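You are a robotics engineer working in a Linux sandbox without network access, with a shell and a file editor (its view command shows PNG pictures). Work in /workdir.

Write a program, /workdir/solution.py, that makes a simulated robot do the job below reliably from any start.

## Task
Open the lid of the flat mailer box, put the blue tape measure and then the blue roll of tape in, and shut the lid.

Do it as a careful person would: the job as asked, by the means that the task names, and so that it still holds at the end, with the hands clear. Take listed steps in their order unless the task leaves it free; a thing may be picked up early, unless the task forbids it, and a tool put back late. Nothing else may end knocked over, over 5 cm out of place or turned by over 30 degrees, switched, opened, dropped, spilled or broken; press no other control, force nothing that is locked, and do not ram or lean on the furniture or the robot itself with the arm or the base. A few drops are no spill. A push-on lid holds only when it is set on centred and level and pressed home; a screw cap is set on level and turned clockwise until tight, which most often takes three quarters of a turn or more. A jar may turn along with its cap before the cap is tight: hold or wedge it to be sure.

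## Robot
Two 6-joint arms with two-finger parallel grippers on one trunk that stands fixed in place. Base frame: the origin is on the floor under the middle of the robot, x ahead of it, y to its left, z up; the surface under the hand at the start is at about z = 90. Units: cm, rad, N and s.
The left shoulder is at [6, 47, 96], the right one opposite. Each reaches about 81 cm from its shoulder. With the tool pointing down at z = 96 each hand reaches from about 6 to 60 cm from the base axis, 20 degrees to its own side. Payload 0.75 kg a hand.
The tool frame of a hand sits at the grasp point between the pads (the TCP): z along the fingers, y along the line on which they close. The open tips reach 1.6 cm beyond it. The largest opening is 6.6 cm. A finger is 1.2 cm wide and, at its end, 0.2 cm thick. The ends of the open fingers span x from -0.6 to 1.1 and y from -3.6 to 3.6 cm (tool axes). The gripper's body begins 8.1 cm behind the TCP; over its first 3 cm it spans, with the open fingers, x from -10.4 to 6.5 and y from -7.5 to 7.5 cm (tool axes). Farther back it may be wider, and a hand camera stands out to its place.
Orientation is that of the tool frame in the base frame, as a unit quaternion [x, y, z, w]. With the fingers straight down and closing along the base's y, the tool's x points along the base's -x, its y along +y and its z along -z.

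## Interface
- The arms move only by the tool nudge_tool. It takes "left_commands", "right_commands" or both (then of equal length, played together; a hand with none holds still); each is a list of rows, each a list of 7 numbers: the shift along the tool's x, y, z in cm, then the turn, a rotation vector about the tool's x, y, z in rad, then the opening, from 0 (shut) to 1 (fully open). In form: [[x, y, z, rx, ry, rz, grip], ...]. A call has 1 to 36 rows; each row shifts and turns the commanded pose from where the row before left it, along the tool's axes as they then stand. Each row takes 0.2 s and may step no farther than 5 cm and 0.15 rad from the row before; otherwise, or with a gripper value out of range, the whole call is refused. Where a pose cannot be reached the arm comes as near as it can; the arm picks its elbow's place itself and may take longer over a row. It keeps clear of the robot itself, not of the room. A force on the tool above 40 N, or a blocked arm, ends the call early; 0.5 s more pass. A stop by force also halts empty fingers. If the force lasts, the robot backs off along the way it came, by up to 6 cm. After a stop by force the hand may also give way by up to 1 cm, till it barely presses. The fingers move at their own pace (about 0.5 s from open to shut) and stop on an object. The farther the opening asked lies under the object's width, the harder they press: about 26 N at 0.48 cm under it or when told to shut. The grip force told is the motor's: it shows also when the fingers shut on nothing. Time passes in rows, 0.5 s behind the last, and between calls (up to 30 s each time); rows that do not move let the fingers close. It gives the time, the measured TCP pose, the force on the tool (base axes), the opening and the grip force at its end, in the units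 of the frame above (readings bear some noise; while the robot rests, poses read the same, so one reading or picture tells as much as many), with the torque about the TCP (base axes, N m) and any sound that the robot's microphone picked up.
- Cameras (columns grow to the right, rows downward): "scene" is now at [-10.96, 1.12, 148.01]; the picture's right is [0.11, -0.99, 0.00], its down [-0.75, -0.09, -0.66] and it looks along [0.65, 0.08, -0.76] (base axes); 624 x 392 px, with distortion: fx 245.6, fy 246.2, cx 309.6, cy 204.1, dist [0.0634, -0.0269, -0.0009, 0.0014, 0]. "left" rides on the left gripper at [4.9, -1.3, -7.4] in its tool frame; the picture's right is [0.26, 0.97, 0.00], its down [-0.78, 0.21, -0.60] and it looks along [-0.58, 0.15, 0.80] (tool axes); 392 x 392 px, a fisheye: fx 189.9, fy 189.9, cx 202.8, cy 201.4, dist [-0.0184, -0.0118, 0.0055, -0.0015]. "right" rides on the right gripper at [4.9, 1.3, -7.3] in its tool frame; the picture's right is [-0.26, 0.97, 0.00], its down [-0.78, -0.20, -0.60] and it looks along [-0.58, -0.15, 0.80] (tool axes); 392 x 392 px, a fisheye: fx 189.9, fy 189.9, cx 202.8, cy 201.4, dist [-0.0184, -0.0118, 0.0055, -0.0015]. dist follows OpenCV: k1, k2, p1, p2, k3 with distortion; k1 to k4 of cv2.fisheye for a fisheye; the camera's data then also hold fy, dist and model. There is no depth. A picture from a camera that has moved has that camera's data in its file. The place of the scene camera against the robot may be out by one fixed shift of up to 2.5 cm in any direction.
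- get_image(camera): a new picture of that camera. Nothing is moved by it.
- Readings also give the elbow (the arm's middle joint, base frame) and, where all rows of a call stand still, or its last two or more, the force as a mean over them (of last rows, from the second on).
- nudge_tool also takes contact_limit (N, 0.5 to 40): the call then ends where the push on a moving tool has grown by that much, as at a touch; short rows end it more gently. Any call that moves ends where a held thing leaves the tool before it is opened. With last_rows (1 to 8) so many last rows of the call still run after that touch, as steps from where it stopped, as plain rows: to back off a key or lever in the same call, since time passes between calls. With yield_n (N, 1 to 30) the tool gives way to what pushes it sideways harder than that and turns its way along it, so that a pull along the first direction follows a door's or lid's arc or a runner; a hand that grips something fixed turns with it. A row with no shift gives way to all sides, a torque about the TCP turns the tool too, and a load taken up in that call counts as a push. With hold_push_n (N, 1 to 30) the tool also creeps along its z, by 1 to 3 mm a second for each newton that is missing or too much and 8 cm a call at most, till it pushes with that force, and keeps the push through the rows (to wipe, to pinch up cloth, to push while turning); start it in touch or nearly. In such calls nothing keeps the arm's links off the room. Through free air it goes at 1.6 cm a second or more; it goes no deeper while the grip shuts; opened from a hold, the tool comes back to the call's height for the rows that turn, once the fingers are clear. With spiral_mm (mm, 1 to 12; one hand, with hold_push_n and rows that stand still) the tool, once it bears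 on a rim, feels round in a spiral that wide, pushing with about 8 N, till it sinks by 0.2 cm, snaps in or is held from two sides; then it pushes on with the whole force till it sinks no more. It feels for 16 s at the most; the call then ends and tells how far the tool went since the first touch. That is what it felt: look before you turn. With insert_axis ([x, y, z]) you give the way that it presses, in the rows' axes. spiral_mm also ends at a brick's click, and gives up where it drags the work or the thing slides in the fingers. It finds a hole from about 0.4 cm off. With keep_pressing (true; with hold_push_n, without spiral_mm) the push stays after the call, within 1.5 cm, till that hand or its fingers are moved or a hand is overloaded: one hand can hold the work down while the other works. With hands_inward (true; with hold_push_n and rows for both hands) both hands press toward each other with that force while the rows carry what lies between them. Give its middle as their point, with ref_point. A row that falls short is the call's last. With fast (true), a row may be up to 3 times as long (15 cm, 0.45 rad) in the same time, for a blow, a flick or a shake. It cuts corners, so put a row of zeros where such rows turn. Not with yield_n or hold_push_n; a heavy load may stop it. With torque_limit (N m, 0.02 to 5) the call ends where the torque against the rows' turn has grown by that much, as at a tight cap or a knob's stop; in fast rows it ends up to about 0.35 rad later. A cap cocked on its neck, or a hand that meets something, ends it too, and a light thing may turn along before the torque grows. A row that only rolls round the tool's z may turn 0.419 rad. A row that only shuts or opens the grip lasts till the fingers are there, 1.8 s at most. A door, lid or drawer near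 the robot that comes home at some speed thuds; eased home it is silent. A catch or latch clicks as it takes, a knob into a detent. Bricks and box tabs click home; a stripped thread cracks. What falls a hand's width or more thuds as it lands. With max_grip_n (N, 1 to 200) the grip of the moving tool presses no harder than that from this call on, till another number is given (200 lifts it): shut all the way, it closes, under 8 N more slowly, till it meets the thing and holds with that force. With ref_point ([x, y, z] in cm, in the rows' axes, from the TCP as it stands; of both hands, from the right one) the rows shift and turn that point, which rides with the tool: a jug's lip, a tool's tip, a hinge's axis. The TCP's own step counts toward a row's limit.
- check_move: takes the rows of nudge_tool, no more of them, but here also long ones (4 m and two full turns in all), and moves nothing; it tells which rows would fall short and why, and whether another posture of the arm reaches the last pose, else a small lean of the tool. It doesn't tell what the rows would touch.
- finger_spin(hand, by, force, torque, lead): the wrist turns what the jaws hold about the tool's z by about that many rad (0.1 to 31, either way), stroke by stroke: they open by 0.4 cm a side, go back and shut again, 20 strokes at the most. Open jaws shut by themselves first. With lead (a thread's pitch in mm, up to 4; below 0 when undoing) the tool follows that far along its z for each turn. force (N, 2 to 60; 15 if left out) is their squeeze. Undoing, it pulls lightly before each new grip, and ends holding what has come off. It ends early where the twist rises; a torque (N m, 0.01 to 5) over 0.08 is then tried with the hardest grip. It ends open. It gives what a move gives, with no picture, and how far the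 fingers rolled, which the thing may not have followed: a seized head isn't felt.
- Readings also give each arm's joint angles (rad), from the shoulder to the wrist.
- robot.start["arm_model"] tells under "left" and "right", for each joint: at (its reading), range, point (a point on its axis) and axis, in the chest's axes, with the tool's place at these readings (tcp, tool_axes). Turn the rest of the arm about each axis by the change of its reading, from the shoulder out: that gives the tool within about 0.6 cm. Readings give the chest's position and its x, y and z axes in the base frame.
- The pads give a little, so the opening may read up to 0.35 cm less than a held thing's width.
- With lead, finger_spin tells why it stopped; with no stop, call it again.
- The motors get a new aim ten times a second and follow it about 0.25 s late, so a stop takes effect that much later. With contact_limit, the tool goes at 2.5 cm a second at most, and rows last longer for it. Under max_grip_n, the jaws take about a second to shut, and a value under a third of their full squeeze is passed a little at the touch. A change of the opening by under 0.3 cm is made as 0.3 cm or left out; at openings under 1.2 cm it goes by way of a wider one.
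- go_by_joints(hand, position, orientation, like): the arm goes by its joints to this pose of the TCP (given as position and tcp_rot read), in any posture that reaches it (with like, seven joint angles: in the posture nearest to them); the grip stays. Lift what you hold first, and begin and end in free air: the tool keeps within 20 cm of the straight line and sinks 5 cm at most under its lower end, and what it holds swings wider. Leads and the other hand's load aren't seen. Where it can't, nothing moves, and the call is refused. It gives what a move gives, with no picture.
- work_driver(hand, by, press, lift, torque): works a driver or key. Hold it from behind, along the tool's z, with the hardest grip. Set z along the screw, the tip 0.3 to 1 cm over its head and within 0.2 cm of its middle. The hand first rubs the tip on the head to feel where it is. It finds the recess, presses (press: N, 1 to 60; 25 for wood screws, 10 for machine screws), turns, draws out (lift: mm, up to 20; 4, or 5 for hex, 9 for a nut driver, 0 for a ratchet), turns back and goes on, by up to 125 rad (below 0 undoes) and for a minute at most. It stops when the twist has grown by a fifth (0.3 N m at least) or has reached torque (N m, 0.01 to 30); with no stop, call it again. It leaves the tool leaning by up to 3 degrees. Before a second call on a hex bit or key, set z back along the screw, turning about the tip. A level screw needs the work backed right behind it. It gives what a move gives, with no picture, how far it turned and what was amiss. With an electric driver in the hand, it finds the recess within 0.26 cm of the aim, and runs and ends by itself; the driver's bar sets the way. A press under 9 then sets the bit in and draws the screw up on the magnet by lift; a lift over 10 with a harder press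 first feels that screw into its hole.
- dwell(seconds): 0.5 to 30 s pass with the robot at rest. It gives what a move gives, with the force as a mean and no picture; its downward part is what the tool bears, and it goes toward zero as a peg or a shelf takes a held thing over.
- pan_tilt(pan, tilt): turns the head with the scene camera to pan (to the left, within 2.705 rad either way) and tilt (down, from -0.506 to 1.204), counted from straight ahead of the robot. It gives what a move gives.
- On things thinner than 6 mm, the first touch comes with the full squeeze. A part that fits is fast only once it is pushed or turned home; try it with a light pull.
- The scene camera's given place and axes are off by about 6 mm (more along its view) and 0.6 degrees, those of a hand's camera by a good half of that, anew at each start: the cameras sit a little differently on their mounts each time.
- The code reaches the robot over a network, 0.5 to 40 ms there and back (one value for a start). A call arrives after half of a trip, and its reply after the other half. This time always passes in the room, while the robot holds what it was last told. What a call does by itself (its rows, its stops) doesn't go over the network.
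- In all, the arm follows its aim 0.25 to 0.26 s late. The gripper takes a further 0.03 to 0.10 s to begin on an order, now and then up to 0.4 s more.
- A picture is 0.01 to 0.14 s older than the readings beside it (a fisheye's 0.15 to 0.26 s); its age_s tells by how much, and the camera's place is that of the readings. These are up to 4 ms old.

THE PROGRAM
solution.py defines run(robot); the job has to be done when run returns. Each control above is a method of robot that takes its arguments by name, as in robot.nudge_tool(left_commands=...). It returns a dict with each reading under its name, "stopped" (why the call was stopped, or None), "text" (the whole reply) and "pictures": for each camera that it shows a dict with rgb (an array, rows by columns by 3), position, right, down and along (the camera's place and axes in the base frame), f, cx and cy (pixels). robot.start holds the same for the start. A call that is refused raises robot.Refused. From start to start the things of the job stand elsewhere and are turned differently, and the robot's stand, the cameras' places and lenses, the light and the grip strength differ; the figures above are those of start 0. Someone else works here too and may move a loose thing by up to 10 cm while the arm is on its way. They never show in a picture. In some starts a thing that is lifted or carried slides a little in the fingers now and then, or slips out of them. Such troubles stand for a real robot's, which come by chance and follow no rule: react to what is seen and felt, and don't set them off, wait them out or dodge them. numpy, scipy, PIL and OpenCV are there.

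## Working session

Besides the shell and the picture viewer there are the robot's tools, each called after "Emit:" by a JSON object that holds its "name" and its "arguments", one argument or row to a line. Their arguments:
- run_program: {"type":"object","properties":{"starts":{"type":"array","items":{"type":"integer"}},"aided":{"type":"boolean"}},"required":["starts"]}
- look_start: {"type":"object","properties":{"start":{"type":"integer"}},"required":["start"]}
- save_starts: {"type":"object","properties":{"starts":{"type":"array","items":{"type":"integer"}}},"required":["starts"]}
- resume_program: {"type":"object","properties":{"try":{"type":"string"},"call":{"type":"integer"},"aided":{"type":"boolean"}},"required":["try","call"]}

Start 0 reads:
clock: 0.0
left_position: [30.04, 46.98, 115.8]
left_tcp_rot: [0.0, 1.0, 0.0, -0.003]
left_force: [-0.8, -0.7, 0.3]
left_torque: [-0.04, -0.04, 0.01]
left_width: 6.6
left_grasp_force: 0.1
left_joint angles: [0.002, -0.335, 0.0, 1.585, 0.0, 1.901, 0.002]
left_elbow: [1.7, 46.99, 126.29]
right_position: [30.07, -47.01, 115.86]
right_tcp_rot: [-0.001, 1.0, -0.001, -0.003]
right_force: [0.2, 0.1, 0.6]
right_torque: [-0.04, 0.04, 0.02]
right_width: 6.6
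right_grasp_force: 0.1
right_joint angles: [0.0, -0.337, 0.0, 1.583, -0.002, 1.901, -0.003]
right_elbow: [1.71, -47.01, 126.29]
chest position: [0.01, 0.0, 95.99]
chest axes: [[1.0, 0.0, 0.0], [0.0, 1.0, 0.0], [0.0, 0.0, 1.0]]
head pan, tilt: [0.115, 0.857]
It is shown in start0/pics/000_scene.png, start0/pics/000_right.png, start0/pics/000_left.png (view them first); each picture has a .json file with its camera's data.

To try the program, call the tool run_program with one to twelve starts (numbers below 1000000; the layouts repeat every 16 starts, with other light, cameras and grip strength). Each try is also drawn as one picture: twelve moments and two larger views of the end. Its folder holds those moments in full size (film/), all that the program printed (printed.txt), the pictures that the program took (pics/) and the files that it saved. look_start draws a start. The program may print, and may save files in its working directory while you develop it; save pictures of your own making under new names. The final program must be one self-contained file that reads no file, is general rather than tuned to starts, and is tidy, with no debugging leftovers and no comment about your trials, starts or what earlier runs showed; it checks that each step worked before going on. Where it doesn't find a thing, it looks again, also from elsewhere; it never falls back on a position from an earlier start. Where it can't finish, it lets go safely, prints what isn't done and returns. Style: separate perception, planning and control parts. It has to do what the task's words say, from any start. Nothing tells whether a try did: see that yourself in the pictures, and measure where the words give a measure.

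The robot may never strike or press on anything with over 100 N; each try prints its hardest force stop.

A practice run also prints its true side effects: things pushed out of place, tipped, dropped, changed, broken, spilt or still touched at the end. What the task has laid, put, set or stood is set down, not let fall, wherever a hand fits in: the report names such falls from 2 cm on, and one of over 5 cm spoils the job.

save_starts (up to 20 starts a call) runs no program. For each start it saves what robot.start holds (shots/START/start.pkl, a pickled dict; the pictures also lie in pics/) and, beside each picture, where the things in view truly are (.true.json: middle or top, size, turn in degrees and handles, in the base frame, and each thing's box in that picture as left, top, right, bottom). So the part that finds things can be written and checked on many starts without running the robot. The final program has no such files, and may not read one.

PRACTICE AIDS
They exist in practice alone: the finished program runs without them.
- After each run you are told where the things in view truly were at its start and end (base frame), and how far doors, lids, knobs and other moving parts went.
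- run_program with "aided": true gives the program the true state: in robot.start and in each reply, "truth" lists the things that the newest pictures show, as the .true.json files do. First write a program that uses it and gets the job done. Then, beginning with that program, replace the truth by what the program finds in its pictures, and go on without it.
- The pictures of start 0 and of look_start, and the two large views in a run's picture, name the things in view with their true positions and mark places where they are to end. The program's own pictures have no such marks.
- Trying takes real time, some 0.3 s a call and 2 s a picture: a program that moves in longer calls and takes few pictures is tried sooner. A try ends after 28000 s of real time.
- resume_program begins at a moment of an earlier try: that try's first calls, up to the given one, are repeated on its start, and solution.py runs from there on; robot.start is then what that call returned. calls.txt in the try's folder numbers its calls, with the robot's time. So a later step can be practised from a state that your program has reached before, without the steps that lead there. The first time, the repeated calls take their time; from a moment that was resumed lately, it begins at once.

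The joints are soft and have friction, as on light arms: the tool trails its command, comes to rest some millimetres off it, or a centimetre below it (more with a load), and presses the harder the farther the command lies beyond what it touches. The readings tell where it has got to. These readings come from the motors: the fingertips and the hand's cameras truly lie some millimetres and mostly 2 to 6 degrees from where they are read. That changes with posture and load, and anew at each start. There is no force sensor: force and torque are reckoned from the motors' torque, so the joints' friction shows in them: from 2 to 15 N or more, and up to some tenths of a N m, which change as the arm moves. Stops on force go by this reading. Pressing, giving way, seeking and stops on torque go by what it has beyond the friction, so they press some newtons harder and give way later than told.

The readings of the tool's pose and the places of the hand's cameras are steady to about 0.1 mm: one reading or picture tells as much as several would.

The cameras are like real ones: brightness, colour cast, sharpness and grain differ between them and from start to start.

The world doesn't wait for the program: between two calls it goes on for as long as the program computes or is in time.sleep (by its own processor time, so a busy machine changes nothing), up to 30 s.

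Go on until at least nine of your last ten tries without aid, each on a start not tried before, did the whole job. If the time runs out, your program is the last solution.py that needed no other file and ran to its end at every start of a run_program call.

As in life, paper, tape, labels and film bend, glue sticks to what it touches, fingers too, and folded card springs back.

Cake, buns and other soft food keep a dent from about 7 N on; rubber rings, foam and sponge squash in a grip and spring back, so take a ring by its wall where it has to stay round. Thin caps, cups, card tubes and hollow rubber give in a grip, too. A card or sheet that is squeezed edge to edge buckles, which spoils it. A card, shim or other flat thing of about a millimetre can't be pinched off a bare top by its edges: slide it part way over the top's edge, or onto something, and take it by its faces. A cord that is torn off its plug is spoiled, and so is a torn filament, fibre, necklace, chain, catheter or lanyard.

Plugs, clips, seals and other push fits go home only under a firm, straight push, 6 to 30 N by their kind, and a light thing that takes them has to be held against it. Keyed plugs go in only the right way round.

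```bash
cd /workdir; ls -laR . | head -50; cat start0/pics/*.json; nproc; free -g; python3 -c "import cv2, scipy, numpy, sys; print(cv2.__version__, scipy.__version__, numpy.__version__, sys.version)"
```

```text
.:
total 16
drwxr-xr-x  4 agent agent 4096 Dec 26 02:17 .
drwxr-xr-x 22 root  root  4096 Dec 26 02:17 ..
drwxr-xr-x  2 agent agent 4096 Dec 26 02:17 pics
drwxr-xr-x  3 agent agent 4096 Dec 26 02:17 start0

./pics:
total 8
drwxr-xr-x 2 agent agent 4096 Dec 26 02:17 .
drwxr-xr-x 4 agent agent 4096 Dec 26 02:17 ..

./start0:
total 12
drwxr-xr-x 3 agent agent 4096 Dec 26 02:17 .
drwxr-xr-x 4 agent agent 4096 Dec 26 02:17 ..
drwxr-xr-x 2 agent agent 4096 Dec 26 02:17 pics

./start0/pics:
total 788
drwxr-xr-x 2 agent agent   4096 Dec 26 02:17 .
drwxr-xr-x 3 agent agent   4096 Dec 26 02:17 ..
-rw-r--r-- 1 agent agent    274 Jan  1  1970 000_left.json
-rw-r--r-- 1 agent agent 209872 Jan  1  1970 000_left.png
-rw-r--r-- 1 agent agent    275 Jan  1  1970 000_right.json
-rw-r--r-- 1 agent agent 193407 Jan  1  1970 000_right.png
-rw-r--r-- 1 agent agent    274 Jan  1  1970 000_scene.json
-rw-r--r-- 1 agent agent 374854 Jan  1  1970 000_scene.png
{"position": [25.23, 45.73, 123.32], "right": [-0.2572, 0.9664, 0.0032], "down": [0.7805, 0.2058, 0.5903], "along": [0.5698, 0.1543, -0.8072], "f": 189.9, "cx": 202.8, "cy": 201.4, "fy": 189.9, "dist": [-0.0184, -0.0118, 0.0055, -0.0015], "model": "fisheye", "age_s": 0.218}{"position": [25.14, -45.65, 123.22], "right": [0.2532, 0.9674, -0.0027], "down": [0.7802, -0.2025, 0.5919], "along": [0.5721, -0.152, -0.806], "f": 189.9, "cx": 202.8, "cy": 201.4, "fy": 189.9, "dist": [-0.0184, -0.0118, 0.0055, -0.0015], "model": "fisheye", "age_s": 0.182}{"position": [-10.96, 1.12, 148.01], "right": [0.1146, -0.9934, 0.0], "down": [-0.7504, -0.0866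, -0.6553], "along": [0.651, 0.0751, -0.7554], "f": 245.6, "cx": 309.6, "cy": 204.1, "fy": 246.2, "dist": [0.0634, -0.0269, -0.0009, 0.0014, 0], "model": "radial", "age_s": 0.045}2
               total        used        free      shared  buff/cache   available
Mem:               3           0           3           0           0           3
Swap:              0           0           0
4.12.0 1.16.1 2.3.5 3.13.15 (main, Aug  5 2026, 12:25:43) [GCC 15.3.0]
```

View /workdir/start0/pics/000_scene.png

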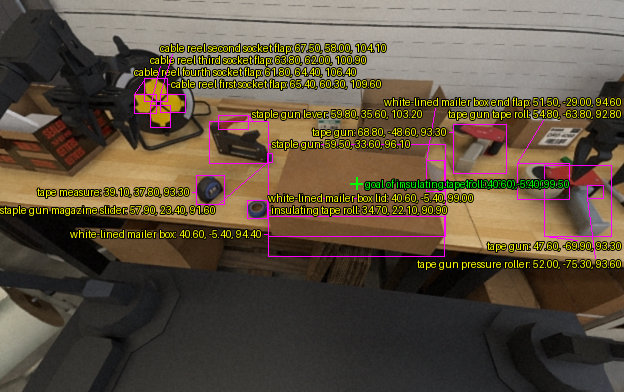

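View /workdir/start0/pics/000_right.png

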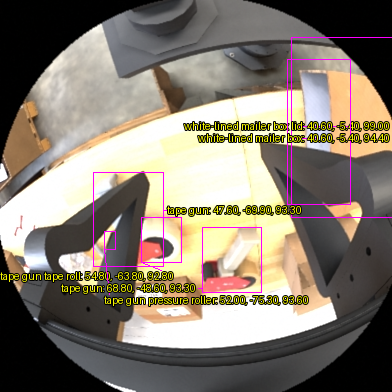

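View /workdir/start0/pics/000_left.png

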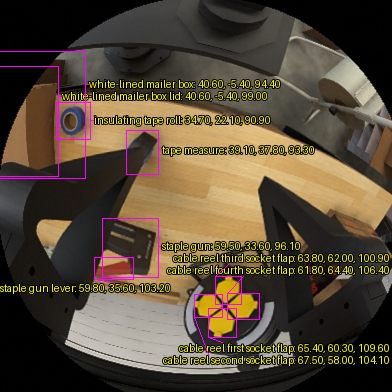

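Emit:
{"name": "save_starts", "arguments": {
  "starts": [0,1,2,3,4,5,6,7,8,9,10,11,12,13,14,15]
}}

```text
shots/0: start.pkl, pics/000_scene.true.json, pics/000_right.true.json, pics/000_left.true.json
shots/1: start.pkl, pics/000_scene.true.json, pics/000_right.true.json, pics/000_left.true.json
shots/2: start.pkl, pics/000_scene.true.json, pics/000_right.true.json, pics/000_left.true.json
shots/3: start.pkl, pics/000_scene.true.json, pics/000_right.true.json, pics/000_left.true.json
shots/4: start.pkl, pics/000_scene.true.json, pics/000_right.true.json, pics/000_left.true.json
shots/5: start.pkl, pics/000_scene.true.json, pics/000_right.true.json, pics/000_left.true.json
shots/6: start.pkl, pics/000_scene.true.json, pics/000_right.true.json, pics/000_left.true.json
shots/7: start.pkl, pics/000_scene.true.json, pics/000_right.true.json, pics/000_left.true.json
shots/8: start.pkl, pics/000_scene.true.json, pics/000_right.true.json, pics/000_left.true.json
shots/9: start.pkl, pics/000_scene.true.json, pics/000_right.true.json, pics/000_left.true.json
shots/10: start.pkl, pics/000_scene.true.json, pics/000_right.true.json, pics/000_left.true.json
shots/11: start.pkl, pics/000_scene.true.json, pics/000_right.true.json, pics/000_left.true.json
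shots/12: start.pkl, pics/000_scene.true.json, pics/000_right.true.json, pics/000_left.true.json
shots/13: start.pkl, pics/000_scene.true.json, pics/000_right.true.json, pics/000_left.true.json
shots/14: start.pkl, pics/000_scene.true.json, pics/000_right.true.json, pics/000_left.true.json
shots/15: start.pkl, pics/000_scene.true.json, pics/000_right.true.json, pics/000_left.true.json
```

```bash
cd /workdir; ls shots/0 shots/0/pics; python3 -c "
import pickle, json
s=pickle.load(open('shots/0/start.pkl','rb'))
for k,v in s.items():
    if k=='pictures':
        for c,p in v.items():
            print(c,{a:(b.shape if a=='rgb' else b) for a,b in p.items()})
    else: print(k, v)
print(open('shots/0/pics/000_scene.true.json').read())
"
```

```text
shots/0:
pics
start.pkl

shots/0/pics:
000_left.json
000_left.png
000_left.true.json
000_right.json
000_right.png
000_right.true.json
000_scene.json
000_scene.png
000_scene.true.json
stopped None
text clock: 0.0
left_position: [30.04, 46.98, 115.8]
left_tcp_rot: [0.0, 1.0, 0.0, -0.003]
left_force: [-0.8, -0.7, 0.3]
left_torque: [-0.04, -0.04, 0.01]
left_width: 6.6
left_grasp_force: 0.1
left_joint angles: [0.002, -0.335, 0.0, 1.585, 0.0, 1.901, 0.002]
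left_elbow: [1.7, 46.99, 126.29]
right_position: [30.07, -47.01, 115.86]
right_tcp_rot: [-0.001, 1.0, -0.001, -0.003]
right_force: [0.2, 0.1, 0.6]
right_torque: [-0.04, 0.04, 0.02]
right_width: 6.6
right_grasp_force: 0.1
right_joint angles: [0.0, -0.337, 0.0, 1.583, -0.002, 1.901, -0.003]
right_elbow: [1.71, -47.01, 126.29]
chest position: [0.01, 0.0, 95.99]
chest axes: [[1.0, 0.0, 0.0], [0.0, 1.0, 0.0], [0.0, 0.0, 1.0]]
head pan, tilt: [0.115, 0.857]
clock 0.0
left_position [30.04, 46.98, 115.8]
left_tcp_rot [0.0, 1.0, 0.0, -0.003]
left_force [-0.8, -0.7, 0.3]
left_torque [-0.04, -0.04, 0.01]
left_width 6.6
left_grasp_force 0.1
left_joint angles [0.002, -0.335, 0.0, 1.585, 0.0, 1.901, 0.002]
left_elbow [1.7, 46.99, 126.29]
right_position [30.07, -47.01, 115.86]
right_tcp_rot [-0.001, 1.0, -0.001, -0.003]
right_force [0.2, 0.1, 0.6]
right_torque [-0.04, 0.04, 0.02]
right_width 6.6
right_grasp_force 0.1
right_joint angles [0.0, -0.337, 0.0, 1.583, -0.002, 1.901, -0.003]
right_elbow [1.71, -47.01, 126.29]
chest position [0.01, 0.0, 95.99]
chest axes [[1.0, 0.0, 0.0], [0.0, 1.0, 0.0], [0.0, 0.0, 1.0]]
head pan, tilt [0.115, 0.857]
scene {'position': array([-10.96,   1.12, 148.01]), 'right': array([ 0.1146, -0.9934,  0.    ]), 'down': array([-0.7504, -0.0866, -0.6553]), 'along': array([ 0.651 ,  0.0751, -0.7554]), 'f': 245.6, 'cx': 309.6, 'cy': 204.1, 'fy': 246.2, 'dist': array([ 0.0634, -0.0269, -0.0009,  0.0014,  0.    ]), 'model': 'radial', 'age_s': 0.045, 'rgb': (392, 624, 3)}
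right {'position': array([ 25.14, -45.65, 123.22]), 'right': array([ 0.2532,  0.9674, -0.0027]), 'down': array([ 0.7802, -0.2025,  0.5919]), 'along': array([ 0.5721, -0.152 , -0.806 ]), 'f': 189.9, 'cx': 202.8, 'cy': 201.4, 'fy': 189.9, 'dist': array([-0.0184, -0.0118,  0.0055, -0.0015]), 'model': 'fisheye', 'age_s': 0.182, 'rgb': (392, 392, 3)}
left {'position': array([ 25.23,  45.73, 123.32]), 'right': array([-0.2572,  0.9664,  0.0032]), 'down': array([0.7805, 0.2058, 0.5903]), 'along': array([ 0.5698,  0.1543, -0.8072]), 'f': 189.9, 'cx': 202.8, 'cy': 201.4, 'fy': 189.9, 'dist': array([-0.0184, -0.0118,  0.0055, -0.0015]), 'model': 'fisheye', 'age_s': 0.218, 'rgb': (392, 392, 3)}
arm_model {'left': {'at': [0.00209, -0.33598, 0.0, 1.58546, -0.00052, 1.90031, 0.00192], 'range': [[-3.05433, 3.05433], [-1.81514, 1.22173], [0.0, 0.0], [0.03491, 3.10669], [-3.05433, 3.05433], [-1.8326, 2.19911], [-3.05433, 3.05433]], 'point': [[6.0, 47.0, -4.8], [6.0, 47.0, 0.0], [6.0, 47.0, 0.0], [1.73, 47.01, 30.29], [20.71, 46.97, 36.6], [30.2, 46.95, 39.76], [30.11, 46.95, 29.29]], 'axis': [[0.0, 0.0, -1.0], [0.0022, 1.0, 0.0], [0.0, 0.0, 0.0], [0.0022, 1.0, 0.0], [-0.9488, 0.0021, -0.3159], [0.002, 1.0, 0.0004], [0.0081, -0.0004, 1.0]], 'slides': [False, False, False, False, False, False, False], 'tcp': [30.04, 46.96, 19.79], 'tool_axes': [[-1.0, -0.0007, 0.0073], [-0.0007, 1.0, 0.0004], [-0.0073, 0.0004, -1.0]]}, 'right': {'at': [0.00035, -0.33598, 0.0, 1.58301, -0.00175, 1.90066, -0.00349], 'range': [[-3.05433, 3.05433], [-1.81514, 1.22173], [0.0, 0.0], [0.03491, 3.10669], [-3.05433, 3.05433], [-1.8326, 2.19911], [-3.05433, 3.05433]], 'point': [[6.0, -47.0, -4.81], [6.0, -47.0, 0.0], [6.0, -47.0, 0.0], [1.73, -47.0, 30.29], [20.69, -46.99, 36.65], [30.17, -46.99, 39.83], [30.11, -47.01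, 29.36]], 'axis': [[0.0, 0.0, 1.0], [-0.0004, 1.0, 0.0], [0.0, 0.0, 0.0], [-0.0004, 1.0, 0.0], [0.948, 0.0004, 0.3182], [0.0002, 1.0, -0.0016], [-0.006, -0.0016, -1.0]], 'slides': [False, False, False, False, False, False, False], 'tcp': [30.06, -47.02, 19.86], 'tool_axes': [[-1.0, -0.0026, 0.0052], [-0.0026, 1.0, -0.0016], [-0.0052, -0.0016, -1.0]]}}
{"time_s": 0.0, "things": [{"name": "white-lined mailer box lid", "centre": [40.6, -5.4, 99.0], "handles": [[28.5, -24.8, 99.0]], "moves": "turns", "axis": [0.03, 1.0, 0.0], "pivot": [55.1, -5.9, 99.0], "now": -0.0, "shut_open": [0.0, 150.0], "box": [268, 144, 445, 236]}, {"name": "tape measure", "centre": [39.1, 37.8, 93.3], "size": [7.2, 3.2, 6.7], "yaw": -23.0, "tilt": 1, "foot_top_z": [90.0, 96.7], "box": [196, 175, 224, 204]}, {"name": "white-lined mailer box", "centre": [40.6, -5.4, 94.4], "size": [42.0, 29.0, 8.8], "yaw": -92.0, "tilt": 0, "foot_top_z": [90.0, 98.8], "box": [268, 216, 444, 256]}, {"name": "insulating tape roll", "centre": [34.7, 22.1, 90.9], "size": [5.8, 5.0, 1.9], "yaw": -128.0, "tilt": 0, "foot_top_z": [90.0, 91.9], "box": [247, 200, 267, 218]}, {"name": "staple gun lever", "centre": [59.8, 35.6, 103.2], "handles": [[59.1, 31.0, 105.7]], "moves": "turns", "axis": [0.99, -0.16, 0.0], "pivot": [60.6, 40.4, 101.0], "now": -0.0, "shut_open": [0.0, 22.0], "box": [218, 115, 248, 129]}, {"name": "white-lined mailer box end flap", "centre": [51.5, -29.0, 94.6], "handles": [[49.2, -31.2, 94.6]], "moves": "turns", "axis": [0.0, 0.0, 1.0], "pivot": [54.1, -26.6, 90.0], "now": 43.0, "shut_open": [0.0, 120.0], "box": [426, 160, 444, 191]}, {"name": "tape gun", "centre": [47.6, -69.9, 93.3], "size": [14.2, 22.2, 6.4], "yaw": -86.0, "tilt": 4, "foot_top_z": [89.5, 97.1], "box": [544, 165, 611, 236]}, {"name": "cable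 reel fourth socket flap", "centre": [61.8, 64.4, 106.4], "handles": [[59.6, 66.1, 107.2]], "moves": "turns", "axis": [0.18, -0.19, 0.97], "pivot": [63.4, 62.7, 105.8], "now": 0.0, "shut_open": [0.0, 95.0], "box": [134, 94, 156, 113]}, {"name": "tape gun tape roll", "centre": [54.8, -63.8, 92.8], "moves": "turns", "axis": [0.01, 0.06, 1.0], "pivot": [54.8, -63.8, 92.6], "now": 0.1, "shut_open": [0.0, 360.0], "box": [517, 163, 569, 199]}, {"name": "staple gun", "centre": [59.5, 33.6, 96.1], "size": [19.3, 2.8, 12.2], "yaw": -99.0, "tilt": 0, "foot_top_z": [90.0, 102.2], "box": [209, 121, 268, 163]}, {"name": "cable reel first socket flap", "centre": [65.4, 60.3, 109.6], "handles": [[65.6, 59.4, 112.3]], "moves": "turns", "axis": [0.64, -0.72, -0.26], "pivot": [65.1, 60.8, 107.2], "now": 0.0, "shut_open": [0.0, 95.0], "box": [144, 78, 167, 101]}, {"name": "cable reel third socket flap", "centre": [63.8, 62.0, 100.9], "handles": [[63.0, 62.2, 98.2]], "moves": "turns", "axis": [-0.64, 0.72, 0.26], "pivot": [64.4, 61.6, 103.3], "now": -0.0, "shut_open": [0.0, 95.0], "box": [150, 105, 170, 127]}, {"name": "cable reel second socket flap", "centre": [67.5, 58.0, 104.1], "handles": [[69.0, 55.6, 103.3]], "moves": "turns", "axis": [-0.18, 0.19, -0.97], "pivot": [66.0, 59.8, 104.7], "now": -0.0, "shut_open": [0.0, 95.0], "box": [160, 94, 185, 112]}, {"name": "tape gun pressure roller", "centre": [52.0, -75.3, 93.6], "moves": "turns", "axis": [0.01, 0.06, 1.0], "pivot": [52.0, -75.3, 93.4], "now": -0.0, "shut_open": [0.0, 360.0], "box": [587, 185, 603, 198]}, {"name": "staple gun magazine slider", "centre": [57.9, 23.4, 91.6], "handles": [[57.9, 23.3, 92.0]], "moves": "slides", "axis": [-0.16, -0.99, 0.0], "now": 0.0, "shut_open": [0.0, 9.0], "box": [267, 153, 272, 162]}, {"name": "tape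 gun", "centre": [68.8, -48.6, 93.3], "size": [14.2, 22.2, 6.4], "yaw": -112.0, "tilt": 4, "foot_top_z": [89.5, 97.1], "box": [453, 124, 506, 173]}]}
```

```bash
cd /workdir; mkdir -p dev; cat > dev/mont.py <<'E'
import sys, cv2, numpy as np
def mont(files, cols, scale=1.0, out='dev/m.png', labels=None):
    ims=[cv2.imread(f) if isinstance(f,str) else f for f in files]
    ims=[cv2.resize(i,None,fx=scale,fy=scale,interpolation=cv2.INTER_CUBIC if scale>1 else cv2.INTER_AREA) for i in ims]
    h=max(i.shape[0] for i in ims); w=max(i.shape[1] for i in ims)
    rows=(len(ims)+cols-1)//cols
    M=np.zeros((rows*h,cols*w,3),np.uint8)
    for k,i in enumerate(ims):
        i=i.copy()
        if labels: cv2.putText(i,str(labels[k]),(4,16),0,0.55,(0,255,255),2)
        M[k//cols*h:k//cols*h+i.shape[0],k%cols*w:k%cols*w+i.shape[1]]=i
    cv2.imwrite(out,M)
E
python3 -c "
import sys; sys.path.insert(0,'dev')
from mont import *
import pickle, json
ims=[pickle.load(open(f'shots/{i}/start.pkl','rb'))['pictures']['scene']['rgb'][:,:,::-1].copy() for i in range(16)]
mont(ims[:8],2,1.3,'dev/m0.png',list(range(8)))
mont(ims[8:],2,1.3,'dev/m1.png',list(range(8,16)))
for i in range(16):
    T={}
    for c in ['scene','left','right']:
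        for t in json.load(open(f'shots/{i}/pics/000_{c}.true.json'))['things']:
            T[t['name']]=t
    s=pickle.load(open(f'shots/{i}/start.pkl','rb'))
    print(i, s['left_position'], s['right_position'], s['head pan, tilt'], s['pictures']['scene']['position'])
    for n,t in T.items():
        if 'mailer' in n or 'measure' in n or 'insul' in n:
            print('   ',n,{k:v for k,v in t.items() if k not in('name','box','moves')})
    print('    others:',[(n,t['centre']) for n,t in T.items() if 'size' in t and not ('mailer' in n or 'measure' in n or 'insul' in n)])
"
```

```text
0 [30.04, 46.98, 115.8] [30.07, -47.01, 115.86] [0.115, 0.857] [-10.96   1.12 148.01]
    white-lined mailer box lid {'centre': [40.6, -5.4, 99.0], 'handles': [[28.5, -24.8, 99.0]], 'axis': [0.03, 1.0, 0.0], 'pivot': [55.1, -5.9, 99.0], 'now': -0.0, 'shut_open': [0.0, 150.0]}
    tape measure {'centre': [39.1, 37.8, 93.3], 'size': [7.2, 3.2, 6.7], 'yaw': -23.0, 'tilt': 1, 'foot_top_z': [90.0, 96.7]}
    white-lined mailer box {'centre': [40.6, -5.4, 94.4], 'size': [42.0, 29.0, 8.8], 'yaw': -92.0, 'tilt': 0, 'foot_top_z': [90.0, 98.8]}
    insulating tape roll {'centre': [34.7, 22.1, 90.9], 'size': [5.8, 5.0, 1.9], 'yaw': -128.0, 'tilt': 0, 'foot_top_z': [90.0, 91.9]}
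    white-lined mailer box end flap {'centre': [51.5, -29.0, 94.6], 'handles': [[49.2, -31.2, 94.6]], 'axis': [0.0, 0.0, 1.0], 'pivot': [54.1, -26.6, 90.0], 'now': 43.0, 'shut_open': [0.0, 120.0]}
    others: [('tape gun', [68.8, -48.6, 93.3]), ('staple gun', [59.5, 33.6, 96.1])]
1 [30.04, 47.0, 115.79] [30.06, -46.97, 115.83] [0.077, 0.808] [-10.57   0.77 148.5 ]
    white-lined mailer box lid {'centre': [42.8, -4.5, 99.0], 'handles': [[55.3, 14.7, 99.0]], 'axis': [-0.05, -1.0, 0.0], 'pivot': [28.3, -3.7, 99.0], 'now': -0.0, 'shut_open': [0.0, 150.0]}
    tape measure {'centre': [33.9, 31.7, 93.3], 'size': [7.2, 3.2, 6.7], 'yaw': 115.0, 'tilt': 1, 'foot_top_z': [90.0, 96.7]}
    white-lined mailer box {'centre': [42.8, -4.5, 94.4], 'size': [42.0, 29.0, 8.8], 'yaw': 87.0, 'tilt': 0, 'foot_top_z': [90.0, 98.8]}
    insulating tape roll {'centre': [43.9, 31.7, 90.9], 'size': [5.8, 5.0, 1.9], 'yaw': -40.0, 'tilt': 0, 'foot_top_z': [90.0, 91.9]}
    white-lined mailer box end flap {'centre': [32.4, 19.4, 94.6], 'handles': [[34.7, 21.5, 94.6]], 'axis': [0.0, 0.0, 1.0], 'pivot': [29.7, 17.0, 90.0], 'now': 43.0, 'shut_open': [0.0, 120.0]}
    others: [('tape gun', [63.8, -48.6, 93.3]), ('staple gun', [54.5, 33.6, 96.1])]
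2 [30.07, 46.97, 115.79] [30.05, -46.96, 115.84] [-0.033, 0.805] [-10.52  -0.35 148.53]
    white-lined mailer box lid {'centre': [41.1, -12.3, 99.0], 'handles': [[54.2, 6.5, 99.0]], 'axis': [-0.08, -1.0, 0.0], 'pivot': [26.7, -11.1, 99.0], 'now': -0.0, 'shut_open': [0.0, 150.0]}
    tape measure {'centre': [45.4, 20.0, 93.3], 'size': [7.2, 3.2, 6.7], 'yaw': -146.0, 'tilt': 1, 'foot_top_z': [90.0, 96.7]}
    white-lined mailer box {'centre': [41.1, -12.3, 94.4], 'size': [42.0, 29.0, 8.8], 'yaw': 85.0, 'tilt': 0, 'foot_top_z': [90.0, 98.8]}
    insulating tape roll {'centre': [32.8, 19.5, 90.9], 'size': [5.8, 5.0, 1.9], 'yaw': -123.0, 'tilt': 0, 'foot_top_z': [90.0, 91.9]}
    white-lined mailer box end flap {'centre': [31.5, 11.9, 94.6], 'handles': [[33.8, 13.9, 94.6]], 'axis': [0.0, 0.0, 1.0], 'pivot': [28.7, 9.6, 90.0], 'now': 43.0, 'shut_open': [0.0, 120.0]}
    others: [('tape gun', [68.8, -53.6, 93.3]), ('staple gun', [59.5, 28.6, 96.1])]
3 [30.02, 47.04, 115.79] [30.05, -47.0, 115.84] [0.044, 0.78] [-10.36   0.45 148.78]
    white-lined mailer box lid {'centre': [38.9, -14.7, 99.0], 'handles': [[26.3, -33.8, 99.0]], 'axis': [0.06, 1.0, 0.0], 'pivot': [53.4, -15.5, 99.0], 'now': -0.0, 'shut_open': [0.0, 150.0]}
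    tape measure {'centre': [46.0, 38.2, 93.3], 'size': [7.2, 3.2, 6.7], 'yaw': -10.0, 'tilt': 1, 'foot_top_z': [90.0, 96.7]}
    white-lined mailer box {'centre': [38.9, -14.7, 94.4], 'size': [42.0, 29.0, 8.8], 'yaw': -93.0, 'tilt': 0, 'foot_top_z': [90.0, 98.8]}
    insulating tape roll {'centre': [32.0, 34.9, 90.9], 'size': [5.8, 5.0, 1.9], 'yaw': 153.0, 'tilt': 0, 'foot_top_z': [90.0, 91.9]}
    white-lined mailer box end flap {'centre': [49.1, -38.6, 94.6], 'handles': [[46.9, -40.7, 94.6]], 'axis': [0.0, 0.0, 1.0], 'pivot': [51.9, -36.3, 90.0], 'now': 43.0, 'shut_open': [0.0, 120.0]}
    others: [('tape gun', [63.8, -48.6, 93.3]), ('staple gun', [54.5, 33.6, 96.1])]
4 [30.04, 47.01, 115.81] [30.03, -46.97, 115.82] [0.147, 0.75] [-10.27   1.53 149.09]
    white-lined mailer box lid {'centre': [39.0, -13.3, 99.0], 'handles': [[27.5, -33.1, 99.0]], 'axis': [0.0, 1.0, 0.0], 'pivot': [53.5, -13.3, 99.0], 'now': -0.0, 'shut_open': [0.0, 150.0]}
    tape measure {'centre': [29.8, 31.4, 93.3], 'size': [7.2, 3.2, 6.7], 'yaw': -51.0, 'tilt': 1, 'foot_top_z': [90.0, 96.7]}
    white-lined mailer box {'centre': [39.0, -13.3, 94.4], 'size': [42.0, 29.0, 8.8], 'yaw': -90.0, 'tilt': 0, 'foot_top_z': [90.0, 98.8]}
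    insulating tape roll {'centre': [37.4, 18.8, 90.9], 'size': [5.8, 5.0, 1.9], 'yaw': 80.0, 'tilt': 0, 'foot_top_z': [90.0, 91.9]}
    white-lined mailer box end flap {'centre': [50.6, -36.5, 94.6], 'handles': [[48.4, -38.8, 94.6]], 'axis': [0.0, 0.0, 1.0], 'pivot': [53.2, -34.1, 90.0], 'now': 43.0, 'shut_open': [0.0, 120.0]}
    others: [('staple gun', [54.5, 28.6, 96.1]), ('tape gun', [63.8, -53.6, 93.3])]
5 [30.03, 47.04, 115.8] [30.06, -46.98, 115.83] [0.122, 0.653] [ -9.67   1.36 150.15]
    white-lined mailer box lid {'centre': [43.7, -9.6, 99.0], 'handles': [[52.7, 11.5, 99.0]], 'axis': [0.12, -0.99, 0.0], 'pivot': [29.3, -11.4, 99.0], 'now': -0.0, 'shut_open': [0.0, 150.0]}
    tape measure {'centre': [42.6, 19.8, 93.3], 'size': [7.2, 3.2, 6.7], 'yaw': 93.0, 'tilt': 1, 'foot_top_z': [90.0, 96.7]}
    white-lined mailer box {'centre': [43.7, -9.6, 94.4], 'size': [42.0, 29.0, 8.8], 'yaw': 97.0, 'tilt': 0, 'foot_top_z': [90.0, 98.8]}
    insulating tape roll {'centre': [50.4, 23.1, 90.9], 'size': [5.8, 5.0, 1.9], 'yaw': -23.0, 'tilt': 0, 'foot_top_z': [90.0, 91.9]}
    white-lined mailer box end flap {'centre': [29.3, 12.1, 94.6], 'handles': [[31.2, 14.6, 94.6]], 'axis': [0.0, 0.0, 1.0], 'pivot': [27.0, 9.3, 90.0], 'now': 43.0, 'shut_open': [0.0, 120.0]}
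    others: [('tape gun', [68.8, -48.6, 93.3]), ('staple gun', [59.5, 33.6, 96.1])]
6 [30.02, 47.01, 115.82] [30.06, -47.01, 115.85] [0.068, 0.752] [-10.19   0.72 149.07]
    white-lined mailer box lid {'centre': [38.0, -4.7, 99.0], 'handles': [[24.1, -22.9, 99.0]], 'axis': [0.13, 0.99, 0.0], 'pivot': [52.4, -6.5, 99.0], 'now': -0.0, 'shut_open': [0.0, 150.0]}
    tape measure {'centre': [46.1, 37.3, 93.3], 'size': [7.2, 3.2, 6.7], 'yaw': 30.0, 'tilt': 1, 'foot_top_z': [90.0, 96.7]}
    white-lined mailer box {'centre': [38.0, -4.7, 94.4], 'size': [42.0, 29.0, 8.8], 'yaw': -97.0, 'tilt': 0, 'foot_top_z': [90.0, 98.8]}
    insulating tape roll {'centre': [42.2, 23.4, 90.9], 'size': [5.8, 5.0, 1.9], 'yaw': 95.0, 'tilt': 0, 'foot_top_z': [90.0, 91.9]}
    white-lined mailer box end flap {'centre': [46.5, -29.3, 94.6], 'handles': [[44.1, -31.2, 94.6]], 'axis': [0.0, 0.0, 1.0], 'pivot': [49.4, -27.1, 90.0], 'now': 43.0, 'shut_open': [0.0, 120.0]}
    others: [('tape gun', [63.8, -43.6, 93.3]), ('staple gun', [54.5, 38.6, 96.1])]
7 [30.05, 46.97, 115.81] [30.07, -46.98, 115.81] [0.124, 0.606] [ -9.43   1.4  150.68]
    white-lined mailer box lid {'centre': [39.8, -11.1, 99.0], 'handles': [[28.5, -31.0, 99.0]], 'axis': [-0.01, 1.0, 0.0], 'pivot': [54.3, -11.0, 99.0], 'now': -0.0, 'shut_open': [0.0, 150.0]}
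    tape measure {'centre': [38.6, 37.4, 93.3], 'size': [7.2, 3.2, 6.7], 'yaw': 111.0, 'tilt': 1, 'foot_top_z': [90.0, 96.7]}
    white-lined mailer box {'centre': [39.8, -11.1, 94.4], 'size': [42.0, 29.0, 8.8], 'yaw': -90.0, 'tilt': 0, 'foot_top_z': [90.0, 98.8]}
    insulating tape roll {'centre': [46.0, 19.0, 90.9], 'size': [5.8, 5.0, 1.9], 'yaw': -172.0, 'tilt': 0, 'foot_top_z': [90.0, 91.9]}
    white-lined mailer box end flap {'centre': [51.6, -34.3, 94.6], 'handles': [[49.5, -36.5, 94.6]], 'axis': [0.0, 0.0, 1.0], 'pivot': [54.2, -31.8, 90.0], 'now': 43.0, 'shut_open': [0.0, 120.0]}
    others: [('staple gun', [54.5, 28.6, 96.1]), ('tape gun', [63.8, -53.6, 93.3])]
8 [30.06, 47.05, 115.79] [30.07, -47.01, 115.81] [-0.073, 0.59] [ -9.3   -0.85 150.86]
    white-lined mailer box lid {'centre': [44.0, -18.3, 99.0], 'handles': [[32.5, -38.1, 99.0]], 'axis': [0.0, 1.0, 0.0], 'pivot': [58.5, -18.3, 99.0], 'now': -0.0, 'shut_open': [0.0, 150.0]}
    tape measure {'centre': [39.1, 36.6, 93.3], 'size': [7.2, 3.2, 6.7], 'yaw': -33.0, 'tilt': 1, 'foot_top_z': [90.0, 96.7]}
    white-lined mailer box {'centre': [44.0, -18.3, 94.4], 'size': [42.0, 29.0, 8.8], 'yaw': -90.0, 'tilt': 0, 'foot_top_z': [90.0, 98.8]}
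    insulating tape roll {'centre': [32.6, 18.1, 90.9], 'size': [5.8, 5.0, 1.9], 'yaw': 61.0, 'tilt': 0, 'foot_top_z': [90.0, 91.9]}
    white-lined mailer box end flap {'centre': [55.6, -41.5, 94.6], 'handles': [[53.4, -43.8, 94.6]], 'axis': [0.0, 0.0, 1.0], 'pivot': [58.2, -39.1, 90.0], 'now': 43.0, 'shut_open': [0.0, 120.0]}
    others: [('staple gun', [59.5, 23.6, 96.1]), ('tape gun', [47.6, -79.9, 93.3])]
9 [30.04, 47.01, 115.81] [30.06, -47.0, 115.82] [-0.176, 0.754] [-10.35  -1.85 149.04]
    white-lined mailer box lid {'centre': [42.3, -16.0, 99.0], 'handles': [[55.6, 2.6, 99.0]], 'axis': [-0.09, -1.0, 0.0], 'pivot': [27.9, -14.6, 99.0], 'now': -0.0, 'shut_open': [0.0, 150.0]}
    tape measure {'centre': [31.4, 27.3, 93.3], 'size': [7.2, 3.2, 6.7], 'yaw': 10.0, 'tilt': 1, 'foot_top_z': [90.0, 96.7]}
    white-lined mailer box {'centre': [42.3, -16.0, 94.4], 'size': [42.0, 29.0, 8.8], 'yaw': 85.0, 'tilt': 0, 'foot_top_z': [90.0, 98.8]}
    insulating tape roll {'centre': [30.2, 19.9, 90.9], 'size': [5.8, 5.0, 1.9], 'yaw': 92.0, 'tilt': 0, 'foot_top_z': [90.0, 91.9]}
    others: [('staple gun', [54.5, 28.6, 96.1]), ('tape gun', [63.8, -53.6, 93.3])]
10 [30.02, 47.02, 115.81] [30.05, -47.06, 115.81] [0.209, 0.841] [-11.     2.07 148.16]
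    white-lined mailer box lid {'centre': [44.7, -11.2, 99.0], 'handles': [[56.7, 8.3, 99.0]], 'axis': [-0.02, -1.0, 0.0], 'pivot': [30.2, -10.8, 99.0], 'now': -0.0, 'shut_open': [0.0, 150.0]}
    tape measure {'centre': [51.2, 35.1, 93.3], 'size': [7.2, 3.2, 6.7], 'yaw': -137.0, 'tilt': 1, 'foot_top_z': [90.0, 96.7]}
    white-lined mailer box {'centre': [44.7, -11.2, 94.4], 'size': [42.0, 29.0, 8.8], 'yaw': 89.0, 'tilt': 0, 'foot_top_z': [90.0, 98.8]}
    insulating tape roll {'centre': [48.0, 22.2, 90.9], 'size': [5.8, 5.0, 1.9], 'yaw': 73.0, 'tilt': 0, 'foot_top_z': [90.0, 91.9]}
    white-lined mailer box end flap {'centre': [33.7, 12.4, 94.6], 'handles': [[35.9, 14.5, 94.6]], 'axis': [0.0, 0.0, 1.0], 'pivot': [31.0, 9.9, 90.0], 'now': 43.0, 'shut_open': [0.0, 120.0]}
    others: [('tape gun', [68.8, -48.6, 93.3]), ('staple gun', [59.5, 33.6, 96.1])]
11 [30.05, 47.01, 115.81] [30.03, -46.97, 115.84] [-0.176, 0.803] [-10.66  -1.78 148.55]
    white-lined mailer box lid {'centre': [36.9, -6.3, 99.0], 'handles': [[25.4, -26.1, 99.0]], 'axis': [0.0, 1.0, 0.0], 'pivot': [51.4, -6.3, 99.0], 'now': -0.0, 'shut_open': [0.0, 150.0]}
    tape measure {'centre': [42.6, 26.8, 93.3], 'size': [7.2, 3.2, 6.7], 'yaw': -88.0, 'tilt': 1, 'foot_top_z': [90.0, 96.7]}
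    white-lined mailer box {'centre': [36.9, -6.3, 94.4], 'size': [42.0, 29.0, 8.8], 'yaw': -90.0, 'tilt': 0, 'foot_top_z': [90.0, 98.8]}
    insulating tape roll {'centre': [32.9, 21.4, 90.9], 'size': [5.8, 5.0, 1.9], 'yaw': -74.0, 'tilt': 0, 'foot_top_z': [90.0, 91.9]}
    white-lined mailer box end flap {'centre': [48.5, -29.6, 94.6], 'handles': [[46.3, -31.8, 94.6]], 'axis': [0.0, 0.0, 1.0], 'pivot': [51.1, -27.1, 90.0], 'now': 43.0, 'shut_open': [0.0, 120.0]}
    others: [('tape gun', [63.8, -43.6, 93.3]), ('staple gun', [54.5, 38.6, 96.1])]
12 [30.0, 46.98, 115.81] [30.03, -47.05, 115.85] [0.119, 0.838] [-10.82   1.18 148.2 ]
    white-lined mailer box lid {'centre': [37.7, -12.8, 99.0], 'handles': [[51.0, 5.9, 99.0]], 'axis': [-0.09, -1.0, 0.0], 'pivot': [23.3, -11.5, 99.0], 'now': -0.0, 'shut_open': [0.0, 150.0]}
    tape measure {'centre': [27.1, 16.0, 93.3], 'size': [7.2, 3.2, 6.7], 'yaw': -125.0, 'tilt': 1, 'foot_top_z': [90.0, 96.7]}
    white-lined mailer box {'centre': [37.7, -12.8, 94.4], 'size': [42.0, 29.0, 8.8], 'yaw': 85.0, 'tilt': 0, 'foot_top_z': [90.0, 98.8]}
    insulating tape roll {'centre': [42.3, 15.4, 90.9], 'size': [5.8, 5.0, 1.9], 'yaw': 114.0, 'tilt': 0, 'foot_top_z': [90.0, 91.9]}
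    white-lined mailer box end flap {'centre': [28.3, 11.5, 94.6], 'handles': [[30.7, 13.5, 94.6]], 'axis': [0.0, 0.0, 1.0], 'pivot': [25.5, 9.2, 90.0], 'now': 43.0, 'shut_open': [0.0, 120.0]}
    others: [('staple gun', [54.5, 28.6, 96.1]), ('tape gun', [63.8, -53.6, 93.3])]
13 [30.04, 47.05, 115.82] [30.05, -47.0, 115.82] [-0.066, 0.693] [ -9.83  -0.73 149.71]
    white-lined mailer box lid {'centre': [37.5, -19.1, 99.0], 'handles': [[51.0, -0.6, 99.0]], 'axis': [-0.1, -0.99, 0.0], 'pivot': [23.1, -17.6, 99.0], 'now': -0.0, 'shut_open': [0.0, 150.0]}
    tape measure {'centre': [34.9, 27.7, 93.3], 'size': [7.2, 3.2, 6.7], 'yaw': -54.0, 'tilt': 1, 'foot_top_z': [90.0, 96.7]}
    white-lined mailer box {'centre': [37.5, -19.1, 94.4], 'size': [42.0, 29.0, 8.8], 'yaw': 84.0, 'tilt': 0, 'foot_top_z': [90.0, 98.8]}
    insulating tape roll {'centre': [46.2, 11.1, 90.9], 'size': [5.8, 5.0, 1.9], 'yaw': 102.0, 'tilt': 0, 'foot_top_z': [90.0, 91.9]}
    others: [('staple gun', [54.5, 23.6, 96.1]), ('tape gun', [63.8, -58.6, 93.3])]
14 [30.01, 47.04, 115.84] [30.06, -47.03, 115.87] [-0.204, 0.684] [ -9.98  -2.21 149.8 ]
    white-lined mailer box lid {'centre': [40.4, -26.0, 99.0], 'handles': [[53.0, -6.9, 99.0]], 'axis': [-0.06, -1.0, 0.0], 'pivot': [25.9, -25.2, 99.0], 'now': -0.0, 'shut_open': [0.0, 150.0]}
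    tape measure {'centre': [28.7, 27.4, 93.3], 'size': [7.2, 3.2, 6.7], 'yaw': 39.0, 'tilt': 1, 'foot_top_z': [90.0, 96.7]}
    white-lined mailer box {'centre': [40.4, -26.0, 94.4], 'size': [42.0, 29.0, 8.8], 'yaw': 87.0, 'tilt': 0, 'foot_top_z': [90.0, 98.8]}
    insulating tape roll {'centre': [38.9, 6.2, 90.9], 'size': [5.8, 5.0, 1.9], 'yaw': -142.0, 'tilt': 0, 'foot_top_z': [90.0, 91.9]}
    others: [('cable reel', [65.8, 51.7, 105.8]), ('staple gun', [54.5, 18.6, 96.1]), ('tape gun', [63.8, -63.6, 93.3])]
15 [30.04, 47.01, 115.84] [30.03, -47.01, 115.81] [0.061, 0.775] [-10.34   0.64 148.82]
    white-lined mailer box lid {'centre': [47.4, -15.6, 99.0], 'handles': [[60.8, 3.0, 99.0]], 'axis': [-0.1, -1.0, 0.0], 'pivot': [33.0, -14.2, 99.0], 'now': -0.0, 'shut_open': [0.0, 150.0]}
    tape measure {'centre': [32.2, 25.4, 93.3], 'size': [7.2, 3.2, 6.7], 'yaw': 56.0, 'tilt': 1, 'foot_top_z': [90.0, 96.7]}
    white-lined mailer box {'centre': [47.4, -15.6, 94.4], 'size': [42.0, 29.0, 8.8], 'yaw': 84.0, 'tilt': 0, 'foot_top_z': [90.0, 98.8]}
    insulating tape roll {'centre': [50.3, 21.1, 90.9], 'size': [5.8, 5.0, 1.9], 'yaw': 92.0, 'tilt': 0, 'foot_top_z': [90.0, 91.9]}
    white-lined mailer box end flap {'centre': [38.2, 8.7, 94.6], 'handles': [[40.5, 10.7, 94.6]], 'axis': [0.0, 0.0, 1.0], 'pivot': [35.3, 6.5, 90.0], 'now': 43.0, 'shut_open': [0.0, 120.0]}
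    others: [('staple gun', [59.5, 23.6, 96.1]), ('tape gun', [47.6, -79.9, 93.3])]
```

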